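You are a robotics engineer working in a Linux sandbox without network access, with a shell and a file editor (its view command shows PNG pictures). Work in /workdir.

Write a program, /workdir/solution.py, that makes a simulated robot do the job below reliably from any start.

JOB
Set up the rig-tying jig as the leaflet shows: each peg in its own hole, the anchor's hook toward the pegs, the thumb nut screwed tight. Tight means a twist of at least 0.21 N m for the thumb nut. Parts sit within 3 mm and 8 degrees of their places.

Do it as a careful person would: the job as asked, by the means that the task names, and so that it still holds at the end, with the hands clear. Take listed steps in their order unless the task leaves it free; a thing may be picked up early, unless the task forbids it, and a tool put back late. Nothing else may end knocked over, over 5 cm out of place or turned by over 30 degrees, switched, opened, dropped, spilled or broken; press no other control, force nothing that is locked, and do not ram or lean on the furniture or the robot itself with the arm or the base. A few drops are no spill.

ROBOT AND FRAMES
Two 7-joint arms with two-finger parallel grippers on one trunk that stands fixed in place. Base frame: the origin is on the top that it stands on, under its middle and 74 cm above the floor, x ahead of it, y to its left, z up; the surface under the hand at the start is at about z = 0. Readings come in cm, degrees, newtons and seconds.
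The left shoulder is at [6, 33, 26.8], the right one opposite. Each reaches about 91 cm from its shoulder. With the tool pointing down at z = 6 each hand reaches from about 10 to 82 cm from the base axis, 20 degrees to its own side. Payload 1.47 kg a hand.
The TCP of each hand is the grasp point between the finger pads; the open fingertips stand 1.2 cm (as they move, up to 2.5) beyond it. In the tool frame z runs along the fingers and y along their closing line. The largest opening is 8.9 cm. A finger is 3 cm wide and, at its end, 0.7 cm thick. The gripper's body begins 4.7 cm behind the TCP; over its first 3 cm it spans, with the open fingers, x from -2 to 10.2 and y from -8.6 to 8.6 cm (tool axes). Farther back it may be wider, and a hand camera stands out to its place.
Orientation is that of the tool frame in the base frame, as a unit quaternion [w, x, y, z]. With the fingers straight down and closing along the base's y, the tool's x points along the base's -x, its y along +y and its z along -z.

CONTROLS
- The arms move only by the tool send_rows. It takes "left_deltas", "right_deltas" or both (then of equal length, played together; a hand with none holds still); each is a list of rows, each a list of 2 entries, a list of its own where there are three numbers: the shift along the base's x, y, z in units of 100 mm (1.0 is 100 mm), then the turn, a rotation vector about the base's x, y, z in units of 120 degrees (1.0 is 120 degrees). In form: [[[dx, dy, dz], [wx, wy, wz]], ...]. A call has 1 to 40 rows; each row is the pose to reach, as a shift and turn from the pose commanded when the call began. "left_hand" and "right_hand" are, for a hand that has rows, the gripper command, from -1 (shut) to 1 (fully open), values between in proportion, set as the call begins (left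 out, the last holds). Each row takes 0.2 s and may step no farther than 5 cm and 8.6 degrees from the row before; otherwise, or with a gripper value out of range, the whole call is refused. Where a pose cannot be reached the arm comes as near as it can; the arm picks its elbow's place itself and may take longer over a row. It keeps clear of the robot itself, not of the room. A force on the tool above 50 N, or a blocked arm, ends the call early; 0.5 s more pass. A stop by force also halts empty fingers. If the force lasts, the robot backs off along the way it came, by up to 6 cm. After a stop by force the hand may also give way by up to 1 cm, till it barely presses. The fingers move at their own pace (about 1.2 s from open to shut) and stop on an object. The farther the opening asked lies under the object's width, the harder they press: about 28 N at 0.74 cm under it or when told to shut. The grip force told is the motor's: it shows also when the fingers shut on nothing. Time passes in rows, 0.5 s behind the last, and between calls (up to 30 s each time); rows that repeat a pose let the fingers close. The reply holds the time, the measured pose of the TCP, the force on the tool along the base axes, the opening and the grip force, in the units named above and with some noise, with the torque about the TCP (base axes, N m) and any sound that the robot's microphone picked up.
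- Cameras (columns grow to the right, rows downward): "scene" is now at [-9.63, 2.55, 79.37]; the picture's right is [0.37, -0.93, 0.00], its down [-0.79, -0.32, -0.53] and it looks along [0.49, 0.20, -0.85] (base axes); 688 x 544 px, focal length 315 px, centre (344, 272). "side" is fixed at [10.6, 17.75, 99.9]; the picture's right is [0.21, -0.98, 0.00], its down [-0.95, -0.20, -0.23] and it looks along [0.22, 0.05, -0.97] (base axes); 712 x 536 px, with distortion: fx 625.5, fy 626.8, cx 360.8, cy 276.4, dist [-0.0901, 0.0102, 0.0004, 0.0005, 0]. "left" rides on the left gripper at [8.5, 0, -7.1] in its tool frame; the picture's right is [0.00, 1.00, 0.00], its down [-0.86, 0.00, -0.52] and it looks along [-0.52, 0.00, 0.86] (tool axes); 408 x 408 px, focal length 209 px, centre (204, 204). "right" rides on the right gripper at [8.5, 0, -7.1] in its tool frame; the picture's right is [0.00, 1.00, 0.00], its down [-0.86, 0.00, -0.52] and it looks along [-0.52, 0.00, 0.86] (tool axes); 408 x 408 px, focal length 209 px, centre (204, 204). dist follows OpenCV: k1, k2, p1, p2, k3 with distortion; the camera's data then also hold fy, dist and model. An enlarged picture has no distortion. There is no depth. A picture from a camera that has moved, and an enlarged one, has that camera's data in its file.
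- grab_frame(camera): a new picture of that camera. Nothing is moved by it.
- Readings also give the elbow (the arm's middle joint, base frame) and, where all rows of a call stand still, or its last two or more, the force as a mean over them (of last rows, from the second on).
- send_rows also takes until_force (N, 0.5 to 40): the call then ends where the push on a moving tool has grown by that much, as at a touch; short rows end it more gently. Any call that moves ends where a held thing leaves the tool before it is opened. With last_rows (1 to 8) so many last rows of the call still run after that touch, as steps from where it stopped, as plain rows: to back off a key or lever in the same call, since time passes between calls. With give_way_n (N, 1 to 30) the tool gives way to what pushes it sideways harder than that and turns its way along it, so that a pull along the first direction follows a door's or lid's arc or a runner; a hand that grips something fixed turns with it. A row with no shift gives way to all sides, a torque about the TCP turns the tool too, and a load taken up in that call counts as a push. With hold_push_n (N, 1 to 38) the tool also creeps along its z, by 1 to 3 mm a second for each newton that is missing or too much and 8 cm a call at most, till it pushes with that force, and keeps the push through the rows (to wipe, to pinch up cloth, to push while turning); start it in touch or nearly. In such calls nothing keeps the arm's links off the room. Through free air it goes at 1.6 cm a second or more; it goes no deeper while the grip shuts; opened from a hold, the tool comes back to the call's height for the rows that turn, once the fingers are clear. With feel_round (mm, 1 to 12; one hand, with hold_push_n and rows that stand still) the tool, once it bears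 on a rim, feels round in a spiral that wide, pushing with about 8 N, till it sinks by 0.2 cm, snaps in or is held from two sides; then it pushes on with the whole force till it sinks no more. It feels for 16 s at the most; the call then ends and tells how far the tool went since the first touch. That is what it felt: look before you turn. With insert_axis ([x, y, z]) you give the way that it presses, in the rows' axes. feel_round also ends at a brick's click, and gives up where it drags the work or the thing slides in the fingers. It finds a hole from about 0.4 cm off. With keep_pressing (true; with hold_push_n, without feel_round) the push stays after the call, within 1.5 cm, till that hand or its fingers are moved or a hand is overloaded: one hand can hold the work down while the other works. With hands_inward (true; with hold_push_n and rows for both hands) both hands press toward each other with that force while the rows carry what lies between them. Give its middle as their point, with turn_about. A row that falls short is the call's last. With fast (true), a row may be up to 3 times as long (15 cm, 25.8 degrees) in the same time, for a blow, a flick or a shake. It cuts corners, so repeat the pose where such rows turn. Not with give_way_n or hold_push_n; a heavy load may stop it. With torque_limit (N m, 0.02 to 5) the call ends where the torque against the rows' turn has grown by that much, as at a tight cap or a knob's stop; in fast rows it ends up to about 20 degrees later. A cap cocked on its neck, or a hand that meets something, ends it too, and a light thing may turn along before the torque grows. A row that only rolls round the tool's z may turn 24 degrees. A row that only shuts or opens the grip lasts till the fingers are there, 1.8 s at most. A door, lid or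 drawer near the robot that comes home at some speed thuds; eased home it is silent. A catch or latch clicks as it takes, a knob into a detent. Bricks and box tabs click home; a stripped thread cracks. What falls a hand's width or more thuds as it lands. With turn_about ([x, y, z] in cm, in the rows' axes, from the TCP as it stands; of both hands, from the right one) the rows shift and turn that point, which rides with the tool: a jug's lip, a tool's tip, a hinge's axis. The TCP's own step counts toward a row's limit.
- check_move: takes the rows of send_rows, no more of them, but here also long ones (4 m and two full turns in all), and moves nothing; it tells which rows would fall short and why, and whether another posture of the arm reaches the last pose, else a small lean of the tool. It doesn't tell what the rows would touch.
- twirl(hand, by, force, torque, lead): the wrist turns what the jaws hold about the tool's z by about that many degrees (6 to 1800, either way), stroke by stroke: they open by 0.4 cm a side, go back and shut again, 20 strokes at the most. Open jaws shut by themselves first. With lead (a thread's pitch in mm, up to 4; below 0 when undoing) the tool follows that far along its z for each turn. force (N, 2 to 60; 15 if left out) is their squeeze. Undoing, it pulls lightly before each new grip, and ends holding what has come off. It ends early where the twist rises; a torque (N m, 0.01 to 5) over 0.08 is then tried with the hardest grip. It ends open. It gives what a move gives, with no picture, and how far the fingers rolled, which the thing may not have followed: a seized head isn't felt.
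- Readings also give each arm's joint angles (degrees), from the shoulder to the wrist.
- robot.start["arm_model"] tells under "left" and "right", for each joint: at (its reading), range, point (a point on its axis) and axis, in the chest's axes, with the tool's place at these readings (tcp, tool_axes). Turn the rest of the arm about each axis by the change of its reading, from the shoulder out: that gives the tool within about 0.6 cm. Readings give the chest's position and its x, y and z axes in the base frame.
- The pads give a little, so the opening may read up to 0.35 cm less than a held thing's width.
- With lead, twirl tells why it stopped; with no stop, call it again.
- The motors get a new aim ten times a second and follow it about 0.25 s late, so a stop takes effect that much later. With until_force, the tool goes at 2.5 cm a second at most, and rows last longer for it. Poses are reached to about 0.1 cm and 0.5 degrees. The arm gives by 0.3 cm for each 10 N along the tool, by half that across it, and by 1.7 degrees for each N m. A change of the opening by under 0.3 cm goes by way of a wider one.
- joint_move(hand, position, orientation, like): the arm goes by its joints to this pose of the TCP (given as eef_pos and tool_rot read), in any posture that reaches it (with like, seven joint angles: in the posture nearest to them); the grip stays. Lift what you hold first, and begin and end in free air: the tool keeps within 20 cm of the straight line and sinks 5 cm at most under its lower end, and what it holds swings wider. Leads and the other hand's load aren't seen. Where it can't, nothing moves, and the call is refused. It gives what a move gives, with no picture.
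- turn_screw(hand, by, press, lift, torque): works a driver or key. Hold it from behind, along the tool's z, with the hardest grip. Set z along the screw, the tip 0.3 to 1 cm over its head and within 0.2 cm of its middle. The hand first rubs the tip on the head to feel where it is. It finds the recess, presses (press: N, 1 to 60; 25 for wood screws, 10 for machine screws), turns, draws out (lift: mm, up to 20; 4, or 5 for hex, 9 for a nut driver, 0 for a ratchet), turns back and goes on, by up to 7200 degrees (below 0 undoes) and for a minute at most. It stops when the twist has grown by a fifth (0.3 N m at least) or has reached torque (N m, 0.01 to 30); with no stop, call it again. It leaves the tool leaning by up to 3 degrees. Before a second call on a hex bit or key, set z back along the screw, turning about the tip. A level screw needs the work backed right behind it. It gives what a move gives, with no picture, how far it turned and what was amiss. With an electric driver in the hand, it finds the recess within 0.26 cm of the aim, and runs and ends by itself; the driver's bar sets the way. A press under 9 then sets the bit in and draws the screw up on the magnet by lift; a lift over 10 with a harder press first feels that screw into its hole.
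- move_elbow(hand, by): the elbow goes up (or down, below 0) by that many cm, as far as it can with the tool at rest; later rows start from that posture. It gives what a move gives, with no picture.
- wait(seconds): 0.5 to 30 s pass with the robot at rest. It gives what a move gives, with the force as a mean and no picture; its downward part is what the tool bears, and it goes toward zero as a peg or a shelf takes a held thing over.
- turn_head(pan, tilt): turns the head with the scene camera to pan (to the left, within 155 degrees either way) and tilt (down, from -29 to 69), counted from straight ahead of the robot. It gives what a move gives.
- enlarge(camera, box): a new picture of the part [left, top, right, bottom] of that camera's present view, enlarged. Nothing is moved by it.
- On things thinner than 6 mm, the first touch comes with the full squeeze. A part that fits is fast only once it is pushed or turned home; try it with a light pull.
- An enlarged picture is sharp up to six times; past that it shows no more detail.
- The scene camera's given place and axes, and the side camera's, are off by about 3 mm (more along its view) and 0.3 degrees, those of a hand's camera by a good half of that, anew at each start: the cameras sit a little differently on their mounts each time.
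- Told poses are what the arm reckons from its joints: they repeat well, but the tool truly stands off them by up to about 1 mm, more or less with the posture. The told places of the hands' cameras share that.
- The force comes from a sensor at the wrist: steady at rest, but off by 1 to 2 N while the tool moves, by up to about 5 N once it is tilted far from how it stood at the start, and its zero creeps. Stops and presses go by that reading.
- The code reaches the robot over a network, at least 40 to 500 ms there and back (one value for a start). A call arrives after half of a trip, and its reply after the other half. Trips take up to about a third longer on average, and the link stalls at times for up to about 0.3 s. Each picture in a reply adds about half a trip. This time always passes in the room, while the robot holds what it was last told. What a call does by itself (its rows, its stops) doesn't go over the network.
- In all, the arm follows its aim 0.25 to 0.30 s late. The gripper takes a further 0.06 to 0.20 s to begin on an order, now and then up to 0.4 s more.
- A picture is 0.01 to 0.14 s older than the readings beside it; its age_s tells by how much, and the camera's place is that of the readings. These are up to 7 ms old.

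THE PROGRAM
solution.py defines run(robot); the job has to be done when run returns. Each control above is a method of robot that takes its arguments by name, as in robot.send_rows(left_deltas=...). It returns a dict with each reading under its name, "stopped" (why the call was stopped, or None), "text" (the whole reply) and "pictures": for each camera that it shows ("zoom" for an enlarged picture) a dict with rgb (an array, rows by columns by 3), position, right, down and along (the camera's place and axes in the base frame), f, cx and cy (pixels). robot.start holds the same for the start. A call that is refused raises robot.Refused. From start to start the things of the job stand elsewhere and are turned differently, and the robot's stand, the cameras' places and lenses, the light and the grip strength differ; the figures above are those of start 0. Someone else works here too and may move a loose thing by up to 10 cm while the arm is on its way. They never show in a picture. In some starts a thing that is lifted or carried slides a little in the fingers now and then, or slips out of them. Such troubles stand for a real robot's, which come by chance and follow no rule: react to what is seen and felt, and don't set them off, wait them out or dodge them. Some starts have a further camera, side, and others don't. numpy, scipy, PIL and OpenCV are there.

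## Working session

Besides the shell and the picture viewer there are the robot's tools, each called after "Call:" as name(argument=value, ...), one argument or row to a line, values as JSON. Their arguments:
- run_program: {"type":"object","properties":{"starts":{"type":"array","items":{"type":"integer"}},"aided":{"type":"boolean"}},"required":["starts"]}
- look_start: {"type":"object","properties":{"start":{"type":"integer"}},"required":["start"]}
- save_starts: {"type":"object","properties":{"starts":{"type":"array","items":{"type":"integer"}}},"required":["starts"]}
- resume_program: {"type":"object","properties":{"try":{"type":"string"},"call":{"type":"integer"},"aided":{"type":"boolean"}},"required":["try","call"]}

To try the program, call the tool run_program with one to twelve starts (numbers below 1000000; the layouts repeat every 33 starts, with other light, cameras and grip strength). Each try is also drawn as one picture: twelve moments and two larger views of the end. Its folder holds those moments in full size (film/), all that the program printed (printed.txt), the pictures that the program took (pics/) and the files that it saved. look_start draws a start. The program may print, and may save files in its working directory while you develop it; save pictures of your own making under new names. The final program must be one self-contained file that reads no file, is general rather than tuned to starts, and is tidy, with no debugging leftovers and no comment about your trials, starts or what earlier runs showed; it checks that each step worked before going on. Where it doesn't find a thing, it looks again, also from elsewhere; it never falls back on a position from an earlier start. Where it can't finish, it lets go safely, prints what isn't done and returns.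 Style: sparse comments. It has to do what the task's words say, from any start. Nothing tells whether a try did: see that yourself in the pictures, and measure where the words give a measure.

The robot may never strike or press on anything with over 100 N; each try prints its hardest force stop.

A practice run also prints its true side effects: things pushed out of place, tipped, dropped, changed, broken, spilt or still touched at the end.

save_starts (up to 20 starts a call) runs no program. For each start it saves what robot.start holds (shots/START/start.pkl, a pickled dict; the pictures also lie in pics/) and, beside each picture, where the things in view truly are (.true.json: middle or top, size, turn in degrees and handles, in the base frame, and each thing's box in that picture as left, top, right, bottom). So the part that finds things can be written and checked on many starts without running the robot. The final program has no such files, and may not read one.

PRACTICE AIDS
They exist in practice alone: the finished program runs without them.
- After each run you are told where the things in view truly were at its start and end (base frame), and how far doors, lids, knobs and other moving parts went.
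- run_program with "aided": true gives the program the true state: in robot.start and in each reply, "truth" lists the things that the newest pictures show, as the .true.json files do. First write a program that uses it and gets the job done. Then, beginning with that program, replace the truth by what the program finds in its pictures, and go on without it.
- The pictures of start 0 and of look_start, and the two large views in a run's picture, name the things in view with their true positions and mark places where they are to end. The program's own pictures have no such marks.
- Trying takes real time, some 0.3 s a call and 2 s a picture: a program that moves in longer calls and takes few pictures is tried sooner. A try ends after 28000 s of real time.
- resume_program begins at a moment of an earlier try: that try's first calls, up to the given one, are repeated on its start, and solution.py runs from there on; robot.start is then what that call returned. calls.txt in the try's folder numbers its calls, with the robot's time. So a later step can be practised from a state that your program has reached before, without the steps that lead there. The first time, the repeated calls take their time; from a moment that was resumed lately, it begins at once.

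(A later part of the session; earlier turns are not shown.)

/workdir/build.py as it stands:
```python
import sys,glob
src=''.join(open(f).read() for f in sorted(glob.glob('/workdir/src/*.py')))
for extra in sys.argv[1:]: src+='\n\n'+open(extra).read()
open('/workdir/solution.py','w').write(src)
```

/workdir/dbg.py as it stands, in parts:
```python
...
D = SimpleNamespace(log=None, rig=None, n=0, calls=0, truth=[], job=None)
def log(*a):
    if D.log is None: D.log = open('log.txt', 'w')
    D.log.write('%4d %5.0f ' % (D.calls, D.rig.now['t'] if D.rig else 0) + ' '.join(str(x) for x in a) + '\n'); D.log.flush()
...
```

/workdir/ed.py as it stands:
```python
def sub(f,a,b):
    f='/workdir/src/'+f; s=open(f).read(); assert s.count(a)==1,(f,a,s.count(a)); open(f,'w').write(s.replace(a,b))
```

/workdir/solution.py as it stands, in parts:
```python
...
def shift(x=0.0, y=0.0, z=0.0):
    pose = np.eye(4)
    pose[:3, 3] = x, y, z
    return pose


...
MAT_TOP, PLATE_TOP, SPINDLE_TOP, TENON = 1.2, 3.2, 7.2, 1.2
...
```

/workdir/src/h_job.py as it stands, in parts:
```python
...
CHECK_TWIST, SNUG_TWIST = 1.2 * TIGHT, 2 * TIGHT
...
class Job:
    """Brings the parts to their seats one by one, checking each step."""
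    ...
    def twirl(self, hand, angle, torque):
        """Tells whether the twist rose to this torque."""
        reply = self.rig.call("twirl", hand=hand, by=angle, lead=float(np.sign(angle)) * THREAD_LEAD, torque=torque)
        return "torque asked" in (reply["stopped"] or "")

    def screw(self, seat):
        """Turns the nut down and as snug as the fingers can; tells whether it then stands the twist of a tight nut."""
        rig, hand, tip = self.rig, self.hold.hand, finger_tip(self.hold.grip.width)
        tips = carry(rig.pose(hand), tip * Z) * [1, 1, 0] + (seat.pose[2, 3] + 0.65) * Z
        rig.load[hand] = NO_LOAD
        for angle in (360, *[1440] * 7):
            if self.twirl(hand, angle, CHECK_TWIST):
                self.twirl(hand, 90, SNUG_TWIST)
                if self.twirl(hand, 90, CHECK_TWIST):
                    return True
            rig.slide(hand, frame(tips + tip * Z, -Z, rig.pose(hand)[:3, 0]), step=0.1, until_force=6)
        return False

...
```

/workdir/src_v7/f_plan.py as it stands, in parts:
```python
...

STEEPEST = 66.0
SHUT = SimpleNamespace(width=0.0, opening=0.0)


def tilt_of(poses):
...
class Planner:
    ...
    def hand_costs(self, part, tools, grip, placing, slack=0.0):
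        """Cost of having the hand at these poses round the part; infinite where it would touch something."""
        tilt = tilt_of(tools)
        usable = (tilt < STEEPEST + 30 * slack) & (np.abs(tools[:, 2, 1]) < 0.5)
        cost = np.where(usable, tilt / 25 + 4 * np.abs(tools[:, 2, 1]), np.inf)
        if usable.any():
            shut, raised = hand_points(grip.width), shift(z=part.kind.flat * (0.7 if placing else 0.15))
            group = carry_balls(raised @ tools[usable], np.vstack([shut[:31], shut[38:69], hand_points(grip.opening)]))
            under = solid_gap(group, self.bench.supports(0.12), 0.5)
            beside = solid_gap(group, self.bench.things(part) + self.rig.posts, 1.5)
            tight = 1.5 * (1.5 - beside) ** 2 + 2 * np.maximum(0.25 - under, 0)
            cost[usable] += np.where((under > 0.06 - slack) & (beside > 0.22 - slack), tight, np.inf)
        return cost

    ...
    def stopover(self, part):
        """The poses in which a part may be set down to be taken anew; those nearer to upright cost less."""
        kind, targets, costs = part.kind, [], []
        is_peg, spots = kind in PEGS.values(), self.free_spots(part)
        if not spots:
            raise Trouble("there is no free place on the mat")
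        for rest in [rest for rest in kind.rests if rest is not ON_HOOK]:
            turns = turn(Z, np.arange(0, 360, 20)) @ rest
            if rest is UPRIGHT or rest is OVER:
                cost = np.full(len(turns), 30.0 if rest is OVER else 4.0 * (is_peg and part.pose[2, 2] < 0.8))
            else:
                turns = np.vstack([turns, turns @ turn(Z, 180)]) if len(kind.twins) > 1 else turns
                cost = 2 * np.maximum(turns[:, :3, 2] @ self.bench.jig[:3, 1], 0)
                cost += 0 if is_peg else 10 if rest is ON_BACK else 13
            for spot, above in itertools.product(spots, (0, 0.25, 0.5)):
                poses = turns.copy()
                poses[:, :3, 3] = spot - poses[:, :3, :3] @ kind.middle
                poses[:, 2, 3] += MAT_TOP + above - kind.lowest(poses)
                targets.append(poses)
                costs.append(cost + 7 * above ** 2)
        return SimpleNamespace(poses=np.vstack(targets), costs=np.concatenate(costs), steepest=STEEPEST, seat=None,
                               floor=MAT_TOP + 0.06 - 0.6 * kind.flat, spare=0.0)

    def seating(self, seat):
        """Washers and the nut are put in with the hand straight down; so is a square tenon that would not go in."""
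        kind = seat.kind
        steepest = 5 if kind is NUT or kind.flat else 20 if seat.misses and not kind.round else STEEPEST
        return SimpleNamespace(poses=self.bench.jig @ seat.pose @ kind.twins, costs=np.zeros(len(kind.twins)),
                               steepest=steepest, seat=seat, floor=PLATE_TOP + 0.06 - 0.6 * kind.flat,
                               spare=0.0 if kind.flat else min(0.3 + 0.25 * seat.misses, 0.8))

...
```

Call:
run_program(
  starts=[103,108,113,17,74],
  aided=true,
)

```text
start 103: the program ran to its end; ended at 625 s after 216 calls; force stops 0; side effects: none; picture: runs/036_start103/film.png
truly, at the start (base frame, cm): red peg middle [23.8, 33.1, 3.5], turned 12.0 degrees; blue peg middle [39.0, 31.2, 3.5], turned -158.0 degrees; yellow peg middle [17.6, 48.0, 2.3], turned -42.0 degrees; blue peg middle [39.6, 9.7, 3.5], turned 165.0 degrees; red peg middle [38.8, 42.6, 3.5], turned 74.0 degrees; hook anchor middle [44.5, 36.7, 3.4], turned -142.0 degrees; line guide middle [47.2, 24.2, 3.8], turned 33.0 degrees; felt pad middle [24.7, -10.5, 2.3], turned -90.0 degrees; leader spool middle [44.3, -14.4, 2.3], turned -127.0 degrees; brake disc middle [42.2, 6.0, 2.2], turned -90.0 degrees; thumb nut middle [20.5, 5.6, 2.0], turned 42.0 degrees; green peg middle [29.7, 42.0, 3.6], turned -90.0 degrees; jig leaflet middle [63.0, 13.1, 13.3], turned -89.0 degrees; green bait towel middle [51.9, 63.0, 1.6], its own corners [[40.9, 54.4, 1.2], [62.0, 55.2, 0.3], [59.9, 73.2, 0.6], [43.4, 69.9, 3.9]], 37% lying open; jig base middle [30.2, 13.0, 4.2], turned -90.0 degrees; jig kit board middle [35.2, 13.0, 1.3], turned -90.0 degrees
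truly, at the end (base frame, cm): red peg middle [23.8, 33.1, 3.5], turned 12.0 degrees; blue peg middle [39.0, 31.2, 3.5], turned -158.0 degrees; yellow peg middle [17.6, 48.0, 2.3], turned -42.0 degrees; blue peg middle [39.6, 9.7, 3.5], turned 165.0 degrees; red peg middle [38.8, 42.6, 3.5], turned 74.0 degrees; hook anchor middle [44.5, 36.7, 3.4], turned -142.0 degrees; line guide middle [47.2, 24.2, 3.8], turned 33.0 degrees; felt pad middle [30.1, -1.6, 3.3], turned -75.0 degrees; leader spool middle [30.2, -1.6, 4.6], turned -129.0 degrees; brake disc middle [30.1, -1.6, 5.8], turned 28.0 degrees; thumb nut middle [30.1, -1.6, 6.7], turned 15.0 degrees; red boot sock middle [17.7, 64.4, 0.5], its own corners (two of the hem, then the upper outer ends) [[35.8, 60.0, 0.8], [18.4, 72.8, 0.3], [-1.6, 62.8, 0.3], [2.0, 56.5, 1.2]], the middle of its top edge [20.5, 63.3, 0.6], 100% lying open; red boot sock middle [17.7, 58.1, 0.3], its own corners (two of the hem, then the upper outer ends) [[35.8, 53.7, 0.6], [18.3, 66.5, 0.1], [-1.7, 56.6, 0.2], [2.0, 50.0, 0.6]], the middle of its top edge [20.5, 56.9, 0.2], 100% lying open
The jig is set up.

start 108: the program ran to its end; ended at 632 s after 227 calls; force stops 0; side effects: none; picture: runs/036_start108/film.png
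truly, at the start (base frame, cm): red peg middle [21.4, 24.0, 3.5], turned 93.0 degrees; blue peg middle [49.3, 26.6, 3.5], turned -42.0 degrees; yellow peg middle [41.6, 23.3, 3.5], turned -79.0 degrees; blue peg middle [44.3, 36.2, 3.5], turned 123.0 degrees; red peg middle [20.7, 10.7, 3.5], turned -58.0 degrees; hook anchor middle [18.3, 39.2, 2.2], turned -65.0 degrees; line guide middle [41.7, -15.6, 3.8], turned 65.0 degrees; felt pad middle [24.7, -20.5, 2.3], turned -90.0 degrees; leader spool middle [16.4, -24.8, 1.1], turned 66.0 degrees; brake disc middle [42.2, -4.0, 2.2], turned -90.0 degrees; thumb nut middle [15.0, -1.9, 0.8], turned 25.0 degrees; green peg middle [29.7, 32.0, 3.6], turned -90.0 degrees; jig kit board middle [35.2, 3.0, 1.3], turned -90.0 degrees; jig base middle [30.2, 3.0, 4.2], turned -90.0 degrees; jig leaflet middle [62.7, 3.0, 13.3], turned -90.0 degrees; yellow reel cloth middle [62.4, 33.5, 1.4], its own corners [[54.8, 42.9, 0.1], [53.9, 26.5, 0.1], [68.3, 25.3, 0.1], [69.6, 43.9, 0.1]], 37% lying open
truly, at the end (base frame, cm): red peg middle [21.4, 24.0, 3.5], turned 93.0 degrees; blue peg middle [49.3, 26.6, 3.5], turned -42.0 degrees; yellow peg middle [41.6, 23.3, 3.5], turned -79.0 degrees; blue peg middle [44.3, 36.2, 3.5], turned 123.0 degrees; red peg middle [20.7, 10.7, 3.5], turned -58.0 degrees; hook anchor middle [18.3, 39.2, 2.2], turned -65.0 degrees; line guide middle [41.7, -15.6, 3.8], turned 65.0 degrees; felt pad middle [30.1, -11.6, 3.3], turned -77.0 degrees; leader spool middle [30.2, -11.6, 4.6], turned 67.0 degrees; brake disc middle [30.1, -11.6, 5.8], turned -108.0 degrees; thumb nut middle [30.2, -11.6, 6.7], turned 4.0 degrees; red boot sock middle [17.7, 54.4, 0.5], its own corners (two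 of the hem, then the upper outer ends) [[35.7, 50.1, 0.8], [18.3, 62.8, 0.3], [-1.6, 52.8, 0.3], [2.0, 46.5, 1.2]], the middle of its top edge [20.5, 53.3, 0.6], 100% lying open; red boot sock middle [17.7, 48.1, 0.3], its own corners (two of the hem, then the upper outer ends) [[35.8, 43.8, 0.6], [18.3, 56.5, 0.1], [-1.8, 46.6, 0.2], [2.0, 40.0, 0.6]], the middle of its top edge [20.5, 47.0, 0.2], 100% lying open
The jig is set up.

start 113: the program ran to its end; ended at 757 s after 241 calls; force stops 0; side effects: none; picture: runs/036_start113/film.png
truly, at the start (base frame, cm): red peg middle [16.8, 55.8, 2.3], turned -95.0 degrees; blue peg middle [46.8, 49.0, 3.5], turned -118.0 degrees; yellow peg middle [17.7, 30.1, 2.3], turned 91.0 degrees; blue peg middle [19.8, 36.7, 3.5], turned -121.0 degrees; red peg middle [15.0, 43.5, 2.3], turned 125.0 degrees; hook anchor middle [48.7, 44.9, 3.4], turned 2.0 degrees; line guide middle [27.6, 56.9, 3.8], turned -145.0 degrees; felt pad middle [24.7, -0.5, 2.3], turned -90.0 degrees; leader spool middle [17.1, -0.9, 1.8], turned 26.0 degrees; brake disc middle [42.2, 16.0, 2.2], turned -90.0 degrees; thumb nut middle [46.8, -0.7, 2.0], turned 90.0 degrees; jig leaflet middle [62.7, 23.0, 13.3], turned -90.0 degrees; jig base middle [30.2, 23.0, 4.2], turned -90.0 degrees; jig kit board middle [35.2, 23.0, 1.3], turned -90.0 degrees; red boot sock middle [17.7, 74.4, 0.5], its own corners (two of the hem, then the upper outer ends) [[35.8, 70.0, 0.8], [18.4, 82.8, 0.3], [-1.6, 72.8, 0.3], [2.0, 66.5, 1.2]], the middle of its top edge [20.5, 73.3, 0.6], 100% lying open; red boot sock middle [17.7, 68.1, 0.3], its own corners (two of the hem, then the upper outer ends) [[35.8, 63.7, 0.6], [18.3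, 76.5, 0.1], [-1.7, 66.6, 0.2], [2.0, 60.0, 0.6]], the middle of its top edge [20.5, 66.9, 0.2], 100% lying open
truly, at the end (base frame, cm): red peg middle [16.8, 55.8, 2.3], turned -95.0 degrees; blue peg middle [46.8, 49.0, 3.5], turned -118.0 degrees; yellow peg middle [17.7, 30.1, 2.3], turned 91.0 degrees; blue peg middle [19.8, 36.7, 3.5], turned -121.0 degrees; red peg middle [15.0, 43.5, 2.3], turned 125.0 degrees; hook anchor middle [48.7, 44.9, 3.4], turned 2.0 degrees; line guide middle [27.6, 56.9, 3.8], turned -145.0 degrees; felt pad middle [30.1, 8.3, 3.3], turned -76.0 degrees; leader spool middle [30.1, 8.4, 4.6], turned 53.0 degrees; brake disc middle [30.2, 8.4, 5.8], turned -120.0 degrees; thumb nut middle [30.1, 8.4, 6.7], turned 62.0 degrees; red boot sock middle [17.7, 74.4, 0.5], its own corners (two of the hem, then the upper outer ends) [[35.8, 70.0, 0.8], [18.4, 82.8, 0.3], [-1.6, 72.8, 0.3], [2.0, 66.5, 1.2]], the middle of its top edge [20.5, 73.3, 0.6], 100% lying open; red boot sock middle [17.7, 68.1, 0.3], its own corners (two of the hem, then the upper outer ends) [[35.8, 63.7, 0.6], [18.3, 76.5, 0.1], [-1.7, 66.6, 0.2], [2.0, 60.0, 0.6]], the middle of its top edge [20.5, 66.9, 0.2], 100% lying open; green peg middle [29.7, 52.0, 3.6], turned -90.0 degrees
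The jig is set up.

start 17: the program ran to its end; ended at 647 s after 224 calls; force stops 0; side effects: none; picture: runs/036_start17/film.png
truly, at the start (base frame, cm): red peg middle [17.4, 31.8, 2.3], turned 162.0 degrees; blue peg middle [24.1, 23.0, 1.9], turned -66.0 degrees; yellow peg middle [45.8, 7.9, 3.5], turned -100.0 degrees; blue peg middle [16.0, 4.0, 2.3], turned 166.0 degrees; red peg middle [19.5, 38.0, 2.3], turned 101.0 degrees; hook anchor middle [16.8, 12.0, 2.2], turned -2.0 degrees; line guide middle [39.9, 26.1, 3.8], turned 165.0 degrees; felt pad middle [24.7, -20.5, 2.3], turned -90.0 degrees; leader spool middle [36.9, -28.2, 2.3], turned 39.0 degrees; brake disc middle [42.2, -4.0, 2.2], turned -90.0 degrees; thumb nut middle [17.8, -8.4, 1.0], turned 163.0 degrees; green bait towel middle [51.9, 53.0, 1.6], its own corners [[40.9, 44.4, 1.2], [62.0, 45.2, 0.3], [59.9, 63.2, 0.6], [43.4, 59.9, 3.9]], 37% lying open; jig leaflet middle [62.7, 3.0, 13.3], turned -90.0 degrees; yellow reel cloth middle [62.4, 33.4, 1.4], its own corners [[54.8, 42.9, 0.1], [53.9, 26.5, 0.1], [68.3, 25.3, 0.1], [69.6, 43.9, 0.1]], 37% lying open; green peg middle [29.7, 32.0, 3.6], turned -90.0 degrees; jig base middle [30.2, 3.0, 4.2], turned -90.0 degrees
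truly, at the end (base frame, cm): red peg middle [17.4, 31.8, 2.3], turned 162.0 degrees; blue peg middle [24.1, 23.1, 1.9], turned -66.0 degrees; yellow peg middle [45.8, 7.9, 3.5], turned -100.0 degrees; blue peg middle [16.0, 4.0, 2.3], turned 166.0 degrees; red peg middle [19.5, 38.0, 2.3], turned 101.0 degrees; hook anchor middle [16.8, 12.0, 2.2], turned -2.0 degrees; line guide middle [39.9, 26.1, 3.8], turned 165.0 degrees; felt pad middle [30.1, -11.6, 3.3], turned -74.0 degrees; leader spool middle [30.2, -11.6, 4.6], turned 51.0 degrees; brake disc middle [30.1, -11.6, 5.8], turned -115.0 degrees; thumb nut middle [30.1, -11.6, 6.7], turned -176.0 degrees; red boot sock middle [17.7, 54.4, 0.5], its own corners (two of the hem, then the upper outer ends) [[35.8, 50.0, 0.8], [18.4, 62.8, 0.3], [-1.6, 52.8, 0.3], [2.0, 46.5, 1.2]], the middle of its top edge [20.5, 53.3, 0.6], 100% lying open; red boot sock middle [17.7, 48.1, 0.3], its own corners (two of the hem, then the upper outer ends) [[35.8, 43.7, 0.6], [18.3, 56.5, 0.1], [-1.7, 46.6, 0.2], [2.0, 40.0, 0.6]], the middle of its top edge [20.5, 46.9, 0.2], 100% lying open
The jig is set up.

start 74: the program ran to its end; ended at 685 s after 247 calls; force stops 0; side effects: none; picture: runs/036_start74/film.png
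truly, at the start (base frame, cm): red peg middle [15.6, 21.1, 2.3], turned 58.0 degrees; blue peg middle [32.3, 36.7, 3.5], turned -36.0 degrees; yellow peg middle [47.4, 18.5, 3.5], turned -38.0 degrees; blue peg middle [47.4, 24.8, 3.5], turned -145.0 degrees; red peg middle [45.7, 21.7, 3.5], turned -32.0 degrees; hook anchor middle [37.0, 40.7, 1.0], turned 40.0 degrees; line guide middle [41.8, 13.3, 3.8], turned -105.0 degrees; felt pad middle [24.7, -20.5, 2.3], turned -90.0 degrees; leader spool middle [30.7, -29.6, 2.3], turned -40.0 degrees; brake disc middle [42.2, -4.0, 2.2], turned -90.0 degrees; thumb nut middle [42.9, -18.9, 2.0], turned 60.0 degrees; green peg middle [29.7, 32.0, 3.6], turned -90.0 degrees; jig base middle [30.2, 3.0, 4.2], turned -90.0 degrees; jig kit board middle [35.2, 3.0, 1.3], turned -90.0 degrees; jig leaflet middle [62.7, 3.1, 13.3], turned -90.0 degrees; yellow reel cloth middle [62.4, 33.5, 1.4], its own corners [[54.8, 42.9, 0.1], [53.9, 26.5, 0.1], [68.3, 25.3, 0.1], [69.6, 43.9, 0.1]], 37% lying open
truly, at the end (base frame, cm): red peg middle [15.6, 21.1, 2.3], turned 58.0 degrees; blue peg middle [32.3, 36.7, 3.5], turned -36.0 degrees; yellow peg middle [47.4, 18.5, 3.5], turned -38.0 degrees; blue peg middle [47.4, 24.8, 3.5], turned -145.0 degrees; red peg middle [45.7, 21.7, 3.5], turned -32.0 degrees; hook anchor middle [37.0, 40.7, 1.0], turned 40.0 degrees; line guide middle [41.8, 13.3, 3.8], turned -105.0 degrees; felt pad middle [30.2, -11.6, 3.3], turned -93.0 degrees; leader spool middle [30.2, -11.6, 4.6], turned -27.0 degrees; brake disc middle [30.2, -11.6, 5.8], turned -120.0 degrees; thumb nut middle [30.2, -11.6, 6.7], turned 25.0 degrees; red boot sock middle [17.7, 54.4, 0.5], its own corners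 (two of the hem, then the upper outer ends) [[35.7, 50.1, 0.8], [18.3, 62.8, 0.3], [-1.6, 52.8, 0.3], [2.0, 46.5, 1.2]], the middle of its top edge [20.5, 53.3, 0.6], 100% lying open; red boot sock middle [17.7, 48.1, 0.3], its own corners (two of the hem, then the upper outer ends) [[35.8, 43.8, 0.6], [18.3, 56.5, 0.1], [-1.8, 46.6, 0.2], [2.0, 40.0, 0.6]], the middle of its top edge [20.5, 47.0, 0.2], 100% lying open
Trying again: the fingers did not close well on the thumb nut.
The jig is set up.
```

```bash
cd /workdir; for r in runs/036_*; do echo "$r: $(grep " NUT" $r/log.txt | sed "s/.*NUT //; s/True/T/; s/False/f/" | tr '\n' '|')"; done; grep -h "SOUND\|Error" runs/036_*/log.txt
```

```text
runs/036_start103: .15 5|.25 13 T|snug 17 f|steps 19 grip 20.9 22 22 19 16 10 7 4 2 24 31 25 19 22 17 15 12|slow 20|mid 21|deep 22|fast 23|tw360 23 f|tw360 24 f|.25 24 T|
runs/036_start108: .15 7|.25 15 T|snug 17 f|steps 19 grip 21.2 21 17 20 18 14 11 4 5 -3 14 28 23 20 18 15 12|slow 20|mid 20|deep 21|fast 22|tw360 22 f|tw360 22 f|.25 22 T|
runs/036_start113: .15 5|.25 14 T|snug 18 f|steps 21 grip 21.9 27 21 21 20 12 11 9 1 12 20 31 28 24 20 18 15|slow 21|mid 22|deep 23|fast 24|tw360 21 f|tw360 24 f|.25 24 T|
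runs/036_start17: .15 6|.25 12 T|snug 16 f|steps 18 grip 22.7 25 22 18 14 11 10 5 -3 12 25 23 18 20 16 15 7|slow 19|mid 20|deep 21|fast 22|tw360 22 f|tw360 20 f|.25 20 T|
runs/036_start74: .15 6|.25 15 T|snug 21 f|steps 24 grip 27.4 8 24 38 26 21 21 20 18 14 11 -2 17 28 31 19 28|slow 25|mid 26|deep 27|fast 28|tw360 27 f|tw360 28 f|.25 29 T|
```

```bash
cd /workdir && PYTHONPATH=. python - <<'E'
from ed import sub
sub('h_job.py', "self.twirl(hand, 90, SNUG_TWIST)", "self.twirl(hand, 180, SNUG_TWIST)")
E
n=$(grep "can't be put" runs/035_start103/log.txt | awk '{print $1}'); W=190 ./lg.sh 035_start103 $((n-22)) $((n+14))
```

```text
 86 170 in_hand spool moved [ 0.01 0.01 -0.01] [ 0. -0. -0.] at [30.16 -1.77 9.01] tilt 0 yaw 120 ERR [-0.04 -0.07 0.01] (tilt 0 yaw -128.0) sc 47.4 e 0.88 p 0.83 #13
 90 181 send_rows {'until_force': 6.3} row 38 (left: F pos [30.42 -1.9 6.16] F [-0.5 0.3 0.4] []
 90 181 inserted lift -0.01
 94 184 check spool home True lift -0.00 at [30.19 -1.67 4.58] tilt 0 yaw -90 ERR [-0.01 -0.07 -0.02] (tilt 0 yaw -128.0) sc 54.8 e 0.92 p 0.91 #16
 94 184 FILL brake disc 0
 94 184 plan 3s brake disc left cost 9.1 tilt 0 w 3.2/4.8 aside 0.00 gc 0.0 gap 9.8 tcp [42.23 5.89 4.19]
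 98 191 refresh brake disc at [42.18 5.91 2.2 ] tilt 0 yaw 0 ERR [-0.02 -0.09 -0. ] (tilt 0 yaw -90.0) sc 13.4 e 0.86 p 0.74 #17
 103 201 in_hand brake disc moved [-0.01 0.04 -0.05] [-0. 0. -0.] at [42.14 5.87 10.06] tilt 0 yaw 119 ERR [-0.06 -0.03 0.06] (tilt 0 yaw -91.0) sc 5.2 e 0.78 p 0.14 #18
 103 201 taken, opening 3.12 force 7.6
 105 206 DEVIATES [ 38. -1. 17. 136. 1. 45. 144.] [ 18. -1. 37. 136. 1. 45. 144.]
 106 206 in_hand brake disc moved [-0.02 -0.01 -0.21] [-0. 0. 0.] at [30.15 -1.74 11.05] tilt 0 yaw -90 ERR [-0.05 0.06 0.15] (tilt 0 yaw 60.0) sc 10.3 e 0.83 p 0.63 #19
 106 206 PRINT Trying again: the brake disc can't be put there as it is held.
 108 209 in_hand brake disc moved [-0.01 -0.04 0.01] [-0. 0.2 0. ] at [44.09 -2.17 10.9 ] tilt 0 yaw -80 ERR [-0.01 0.03 0.2 ] (tilt 0 yaw 70.0) sc 7.0 e 0.79 p 0.36 #20
 111 218 send_rows {'until_force': 3} row 12 (left: F pos [44.28 -2.01 3.72] F [-0.1 0.3 0.4] []
 113 221 FILL brake disc 1
 113 221 plan 3s brake disc left cost 11.6 tilt 0 w 3.2/4.8 aside 0.00 gc 3.4 gap 9.9 tcp [44.2 -2.11 3.64]
 117 227 refresh brake disc at [44.29 -2.22 1.3 ] tilt 0 yaw -0 ERR [-0.01 -0.12 -0. ] (tilt 0 yaw 68.0) sc 14.4 e 0.84 p 0.88 #21
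```

```bash
cd /workdir && PYTHONPATH=. python - <<'E'
from ed import sub
sub('f_plan.py', """STEEPEST = 66.0
""", """STEEPEST = 66.0
# The fingertips stand out under a washer, so it is let go above its place, by this much at most.
WASHER_ROOM = 0.95
""")
sub('f_plan.py', "shift(z=part.kind.flat * (0.7 if placing else 0.15))", "shift(z=part.kind.flat * (WASHER_ROOM if placing else 0.15))")
sub('f_plan.py', "floor=MAT_TOP + 0.06 - 0.6 * kind.flat", "floor=MAT_TOP + 0.06 - WASHER_ROOM * kind.flat")
sub('f_plan.py', "floor=PLATE_TOP + 0.06 - 0.6 * kind.flat", "floor=PLATE_TOP + 0.06 - WASHER_ROOM * kind.flat")
E
python build.py && python lint.py; grep -n "#" solution.py | grep -v "# -----" | cut -c1-150; diff -r src_v7 src | grep "^[<>]" | wc -l; sed -n '/def twirl/,/did not come off/p' solution.py
```

```text
unused def run
attrs never read {None}
2073 lines; >120: 0 max 120
28:# Besides its own troubles, a step may fail in a fit that has too little to work on.
167:# Balls (x, y, z, radius) round the right arm's links in the posture HOME, from its shoulder.
180:# The space round an arm's foot from which the robot keeps a hand.
182:# Coarse balls round the hand, in the tool frame.
300:# The jig's frame lies on the table under the plate's middle; x runs from the anchor to the spindle.
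764:# Each paint's hue, the spread of that hue and its least saturation.
768:# How a camera sits on its mount, the gains that take out its colour cast, and where it sees the jig.
794:        least = least - 0.4 * ramp(rgb[..., :2].min(-1) / 255, 0.88, 0.98)  # it pales in glare
1082:        # One picture hardly shows depth: a shift across the view is put down to sliding downward.
1219:# The fingertips stand out under a washer, so it is let go above its place, by this much at most.
1823:        if grip.flush:  # a washer that lies flat is held only by the very tips, and only if pinched lightly
41
    def twirl(self, hand, angle, torque):
        """Tells whether the twist rose to this torque."""
        reply = self.rig.call("twirl", hand=hand, by=angle, lead=float(np.sign(angle)) * THREAD_LEAD, torque=torque)
        return "torque asked" in (reply["stopped"] or "")

    def screw(self, seat):
        """Turns the nut down and as snug as the fingers can; tells whether it then stands the twist of a tight nut."""
        rig, hand, tip = self.rig, self.hold.hand, finger_tip(self.hold.grip.width)
        tips = carry(rig.pose(hand), tip * Z) * [1, 1, 0] + (seat.pose[2, 3] + 0.65) * Z
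        rig.load[hand] = NO_LOAD
        for angle in (360, *[1440] * 7):
            if self.twirl(hand, angle, CHECK_TWIST):
                self.twirl(hand, 180, SNUG_TWIST)
                if self.twirl(hand, 90, CHECK_TWIST):
                    return True
            rig.slide(hand, frame(tips + tip * Z, -Z, rig.pose(hand)[:3, 0]), step=0.1, until_force=6)
        return False

    def unscrew(self, hand):
        for _ in range(6):
            self.twirl(hand, -1440, 1.5 * SNUG_TWIST)
            if self.rig.squeezing(hand):
                return
        raise Trouble("the thumb nut did not come off")
```

```bash
cd /workdir && cp -r src src_v8 && cat > p_nut.py <<'E'
_twirl = Job.twirl
def twirl(self, hand, angle, torque):
    r = _twirl(self, hand, angle, torque)
    y = [t['yaw'] for t in self.rig.robot.grab_frame(camera=hand)['truth'] if t['name'] == 'thumb nut' and 'yaw' in t]
    log('NUT', angle, '%.2f' % torque, r, y, [l for l in D.text.split('\n') if l.startswith('fingers rolled')]); return r
Job.twirl = twirl
E
python build.py dbg.py p_nut.py
```

```text
(no output)
```

Call:
run_program(
  starts=[108,103,149],
  aided=true,
)

```text
start 108: the program ran to its end; ended at 957 s after 434 calls; force stops 0; side effects: none; picture: runs/037_start108/film.png
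truly, at the start (base frame, cm): red peg middle [21.4, 24.0, 3.5], turned 93.0 degrees; blue peg middle [49.3, 26.6, 3.5], turned -42.0 degrees; yellow peg middle [41.6, 23.3, 3.5], turned -79.0 degrees; blue peg middle [44.3, 36.2, 3.5], turned 123.0 degrees; red peg middle [20.7, 10.7, 3.5], turned -58.0 degrees; hook anchor middle [18.3, 39.2, 2.2], turned -65.0 degrees; line guide middle [41.7, -15.6, 3.8], turned 65.0 degrees; felt pad middle [24.7, -20.5, 2.3], turned -90.0 degrees; leader spool middle [16.4, -24.8, 1.1], turned 66.0 degrees; brake disc middle [42.2, -4.0, 2.2], turned -90.0 degrees; thumb nut middle [15.0, -1.9, 0.8], turned 25.0 degrees; green peg middle [29.7, 32.0, 3.6], turned -90.0 degrees; jig kit board middle [35.2, 3.0, 1.3], turned -90.0 degrees; jig base middle [30.2, 3.0, 4.2], turned -90.0 degrees; jig leaflet middle [62.7, 3.0, 13.3], turned -90.0 degrees; yellow reel cloth middle [62.4, 33.5, 1.4], its own corners [[54.8, 42.9, 0.1], [53.9, 26.5, 0.1], [68.3, 25.3, 0.1], [69.6, 43.9, 0.1]], 37% lying open
truly, at the end (base frame, cm): red peg middle [33.0, -2.9, 4.2], turned 60.0 degrees; blue peg middle [27.4, 11.4, 4.2], turned -92.0 degrees; yellow peg middle [32.9, 4.2, 4.2], turned -99.0 degrees; blue peg middle [27.4, 0.6, 4.2], turned 74.0 degrees; red peg middle [32.9, 15.0, 4.2], turned -90.0 degrees; hook anchor middle [30.2, 18.2, 4.1], turned -90.0 degrees; line guide middle [30.2, -6.6, 4.5], turned 90.0 degrees; felt pad middle [30.2, -11.6, 3.3], turned -90.0 degrees; leader spool middle [30.1, -11.6, 4.6], turned 111.0 degrees; brake disc middle [30.1, -11.5, 5.8], turned -124.0 degrees; thumb nut middle [30.2, -11.6, 6.7], turned 19.0 degrees; red boot sock middle [17.7, 54.4, 0.5], its own corners (two of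 the hem, then the upper outer ends) [[35.7, 50.1, 0.8], [18.3, 62.8, 0.3], [-1.6, 52.8, 0.3], [2.0, 46.5, 1.2]], the middle of its top edge [20.5, 53.3, 0.6], 100% lying open; red boot sock middle [17.7, 48.1, 0.3], its own corners (two of the hem, then the upper outer ends) [[35.8, 43.8, 0.6], [18.3, 56.5, 0.1], [-1.8, 46.6, 0.2], [2.0, 40.0, 0.6]], the middle of its top edge [20.5, 47.0, 0.2], 100% lying open
The jig is set up.

start 103: the program ran to its end; ended at 862 s after 391 calls; force stops 0; side effects: none; picture: runs/037_start103/film.png
truly, at the start (base frame, cm): red peg middle [23.8, 33.1, 3.5], turned 12.0 degrees; blue peg middle [39.0, 31.2, 3.5], turned -158.0 degrees; yellow peg middle [17.6, 48.0, 2.3], turned -42.0 degrees; blue peg middle [39.6, 9.7, 3.5], turned 165.0 degrees; red peg middle [38.8, 42.6, 3.5], turned 74.0 degrees; hook anchor middle [44.5, 36.7, 3.4], turned -142.0 degrees; line guide middle [47.2, 24.2, 3.8], turned 33.0 degrees; felt pad middle [24.7, -10.5, 2.3], turned -90.0 degrees; leader spool middle [44.3, -14.4, 2.3], turned -127.0 degrees; brake disc middle [42.2, 6.0, 2.2], turned -90.0 degrees; thumb nut middle [20.5, 5.6, 2.0], turned 42.0 degrees; green peg middle [29.7, 42.0, 3.6], turned -90.0 degrees; jig leaflet middle [63.0, 13.1, 13.3], turned -89.0 degrees; green bait towel middle [51.9, 63.0, 1.6], its own corners [[40.9, 54.4, 1.2], [62.0, 55.2, 0.3], [59.9, 73.2, 0.6], [43.4, 69.9, 3.9]], 37% lying open; jig base middle [30.2, 13.0, 4.2], turned -90.0 degrees; jig kit board middle [35.2, 13.0, 1.3], turned -90.0 degrees
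truly, at the end (base frame, cm): red peg middle [32.9, 25.0, 4.2], turned -82.0 degrees; blue peg middle [27.4, 21.4, 4.2], turned -41.0 degrees; yellow peg middle [33.0, 14.3, 4.2], turned 105.0 degrees; blue peg middle [27.4, 10.6, 4.2], turned 150.0 degrees; red peg middle [33.0, 7.0, 4.2], turned -32.0 degrees; hook anchor middle [30.2, 28.2, 4.1], turned -90.0 degrees; line guide middle [30.2, 3.4, 4.5], turned -90.0 degrees; felt pad middle [30.2, -1.6, 3.3], turned -77.0 degrees; leader spool middle [30.2, -1.6, 4.6], turned -128.0 degrees; brake disc middle [30.1, -1.5, 5.8], turned -147.0 degrees; thumb nut middle [30.1, -1.6, 6.7], turned 18.0 degrees; red boot sock middle [17.7, 64.4, 0.5], its own corners (two of the hem, then the upper outer ends) [[35.8, 60.0, 0.8], [18.4, 72.8, 0.3], [-1.6, 62.8, 0.3], [2.0, 56.5, 1.2]], the middle of its top edge [20.5, 63.3, 0.6], 100% lying open; red boot sock middle [17.7, 58.1, 0.3], its own corners (two of the hem, then the upper outer ends) [[35.8, 53.7, 0.6], [18.3, 66.5, 0.1], [-1.7, 56.6, 0.2], [2.0, 50.0, 0.6]], the middle of its top edge [20.5, 56.9, 0.2], 100% lying open
The jig is set up.

start 149: the program ran to its end; ended at 752 s after 378 calls; force stops 0; side effects: none; picture: runs/037_start149/film.png
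truly, at the start (base frame, cm): red peg middle [17.4, 31.8, 2.3], turned 162.0 degrees; blue peg middle [24.1, 23.0, 1.9], turned -66.0 degrees; yellow peg middle [45.8, 7.9, 3.5], turned -100.0 degrees; blue peg middle [16.0, 4.0, 2.3], turned 166.0 degrees; hook anchor middle [16.8, 12.0, 2.2], turned -2.0 degrees; line guide middle [39.9, 26.1, 3.8], turned 165.0 degrees; felt pad middle [24.7, -20.5, 2.3], turned -90.0 degrees; leader spool middle [36.9, -28.2, 2.3], turned 39.0 degrees; brake disc middle [42.2, -4.0, 2.2], turned -90.0 degrees; thumb nut middle [17.8, -8.4, 1.0], turned 163.0 degrees; jig leaflet middle [62.7, 3.0, 13.3], turned -90.0 degrees; green bait towel middle [51.9, 53.0, 1.6], its own corners [[40.9, 44.4, 1.2], [62.0, 45.2, 0.3], [59.9, 63.2, 0.6], [43.4, 59.9, 3.9]], 37% lying open; jig kit board middle [35.2, 3.0, 1.3], turned -90.0 degrees; jig base middle [30.2, 3.0, 4.2], turned -90.0 degrees; yellow reel cloth middle [62.4, 33.4, 1.4], its own corners [[54.8, 42.9, 0.1], [53.9, 26.5, 0.1], [68.3, 25.3, 0.1], [69.6, 43.9, 0.1]], 37% lying open; green peg middle [29.7, 32.0, 3.6], turned -90.0 degrees
truly, at the end (base frame, cm): red peg middle [33.0, 15.0, 4.2], turned 145.0 degrees; blue peg middle [27.4, 0.5, 4.2], turned 25.0 degrees; yellow peg middle [33.0, 4.2, 4.2], turned -115.0 degrees; blue peg middle [27.3, 11.3, 4.2], turned 154.0 degrees; red peg middle [32.9, -3.0, 4.2], turned 160.0 degrees; hook anchor middle [30.2, 18.1, 4.1], turned -91.0 degrees; line guide middle [30.1, -6.6, 4.5], turned 90.0 degrees; felt pad middle [30.1, -11.6, 3.3], turned -74.0 degrees; leader spool middle [30.2, -11.6, 4.6], turned 54.0 degrees; brake disc middle [30.1, -11.6, 5.8], turned -115.0 degrees; thumb nut middle [30.1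, -11.6, 6.7], turned 169.0 degrees; red boot sock middle [17.7, 54.4, 0.5], its own corners (two of the hem, then the upper outer ends) [[35.8, 50.0, 0.8], [18.4, 62.8, 0.3], [-1.6, 52.8, 0.3], [2.0, 46.5, 1.2]], the middle of its top edge [20.5, 53.3, 0.6], 100% lying open; red boot sock middle [17.7, 48.1, 0.3], its own corners (two of the hem, then the upper outer ends) [[35.8, 43.7, 0.6], [18.3, 56.5, 0.1], [-1.7, 46.6, 0.2], [2.0, 40.0, 0.6]], the middle of its top edge [20.5, 46.9, 0.2], 100% lying open
The jig is set up.
```

```bash
cd /workdir; for r in runs/037_*; do echo "$r: $(grep " NUT" $r/log.txt | sed "s/.*NUT //; s/\['fingers rolled: \([-0-9]*\).*/r\1/; s/True/T/; s/False/f/; s/\.0\]/]/" | tr '\n' '|')"; done; grep -h "SOUND\|Error" runs/037_*/log.txt; grep -h "plan .*\(felt\|disc\)" runs/037_*/log.txt | cut -c1-130
```

```text
runs/037_start103: 360 0.25 f [44] r360|1440 0.25 f [-166] r930|1440 0.25 T [20] r850|180 0.42 f [18] r180|90 0.25 T [18] r1|
runs/037_start108: 360 0.25 f [45] r360|1440 0.25 f [94] r1030|1440 0.25 T [24] r771|180 0.42 f [21] r180|90 0.25 f [21] r90|1440 0.25 T [20] r58|180 0.42 f [19] r180|90 0.25 T [19] r1|
runs/037_start149: 360 0.25 f [-165] r360|1440 0.25 f [-45] r960|1440 0.25 T [174] r849|180 0.42 T [169] r1|90 0.25 T [169] r0|
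 235   424  plan 3s felt pad   left cost 7.1 tilt 0 w 4.0/5.6 aside 0.00 gc 0.0 gap 9.7 tcp [ 24.68 -10.59   4.17]
 286   528  plan 3s brake disc   left cost 8.6 tilt 0 w 3.2/4.8 aside 0.00 gc 0.0 gap 9.3 tcp [42.24  5.88  4.19]
 262   442  plan 2s felt pad   left cost 7.7 tilt 0 w 4.0/5.6 aside 0.00 gc 0.0 gap 9.1 tcp [ 24.74 -20.54   4.17]
 319   554  plan 3s brake disc   left cost 8.1 tilt 0 w 3.2/4.8 aside 0.00 gc 0.0 gap 8.8 tcp [42.21 -4.04  4.19]
 214   352  plan 2s felt pad   left cost 7.7 tilt 0 w 4.0/5.6 aside 0.00 gc 0.0 gap 9.4 tcp [ 24.72 -20.42   4.17]
 264   438  plan 3s brake disc   left cost 7.9 tilt 0 w 3.2/4.8 aside 0.00 gc 0.0 gap 8.9 tcp [42.2  -3.94  4.19]
```

```bash
cd /workdir && python build.py && python lint.py; grep -c "truth\|open(\|pickle\|log(" solution.py; grep -n "truth\|open(\|pickle\| log(" solution.py; md5sum solution.py; cp solution.py final_v1.py
```

```text
unused def run
attrs never read {None}
2073 lines; >120: 0 max 120
2
9aa5bc66bd72360644c6f2d2618ee290  solution.py
```

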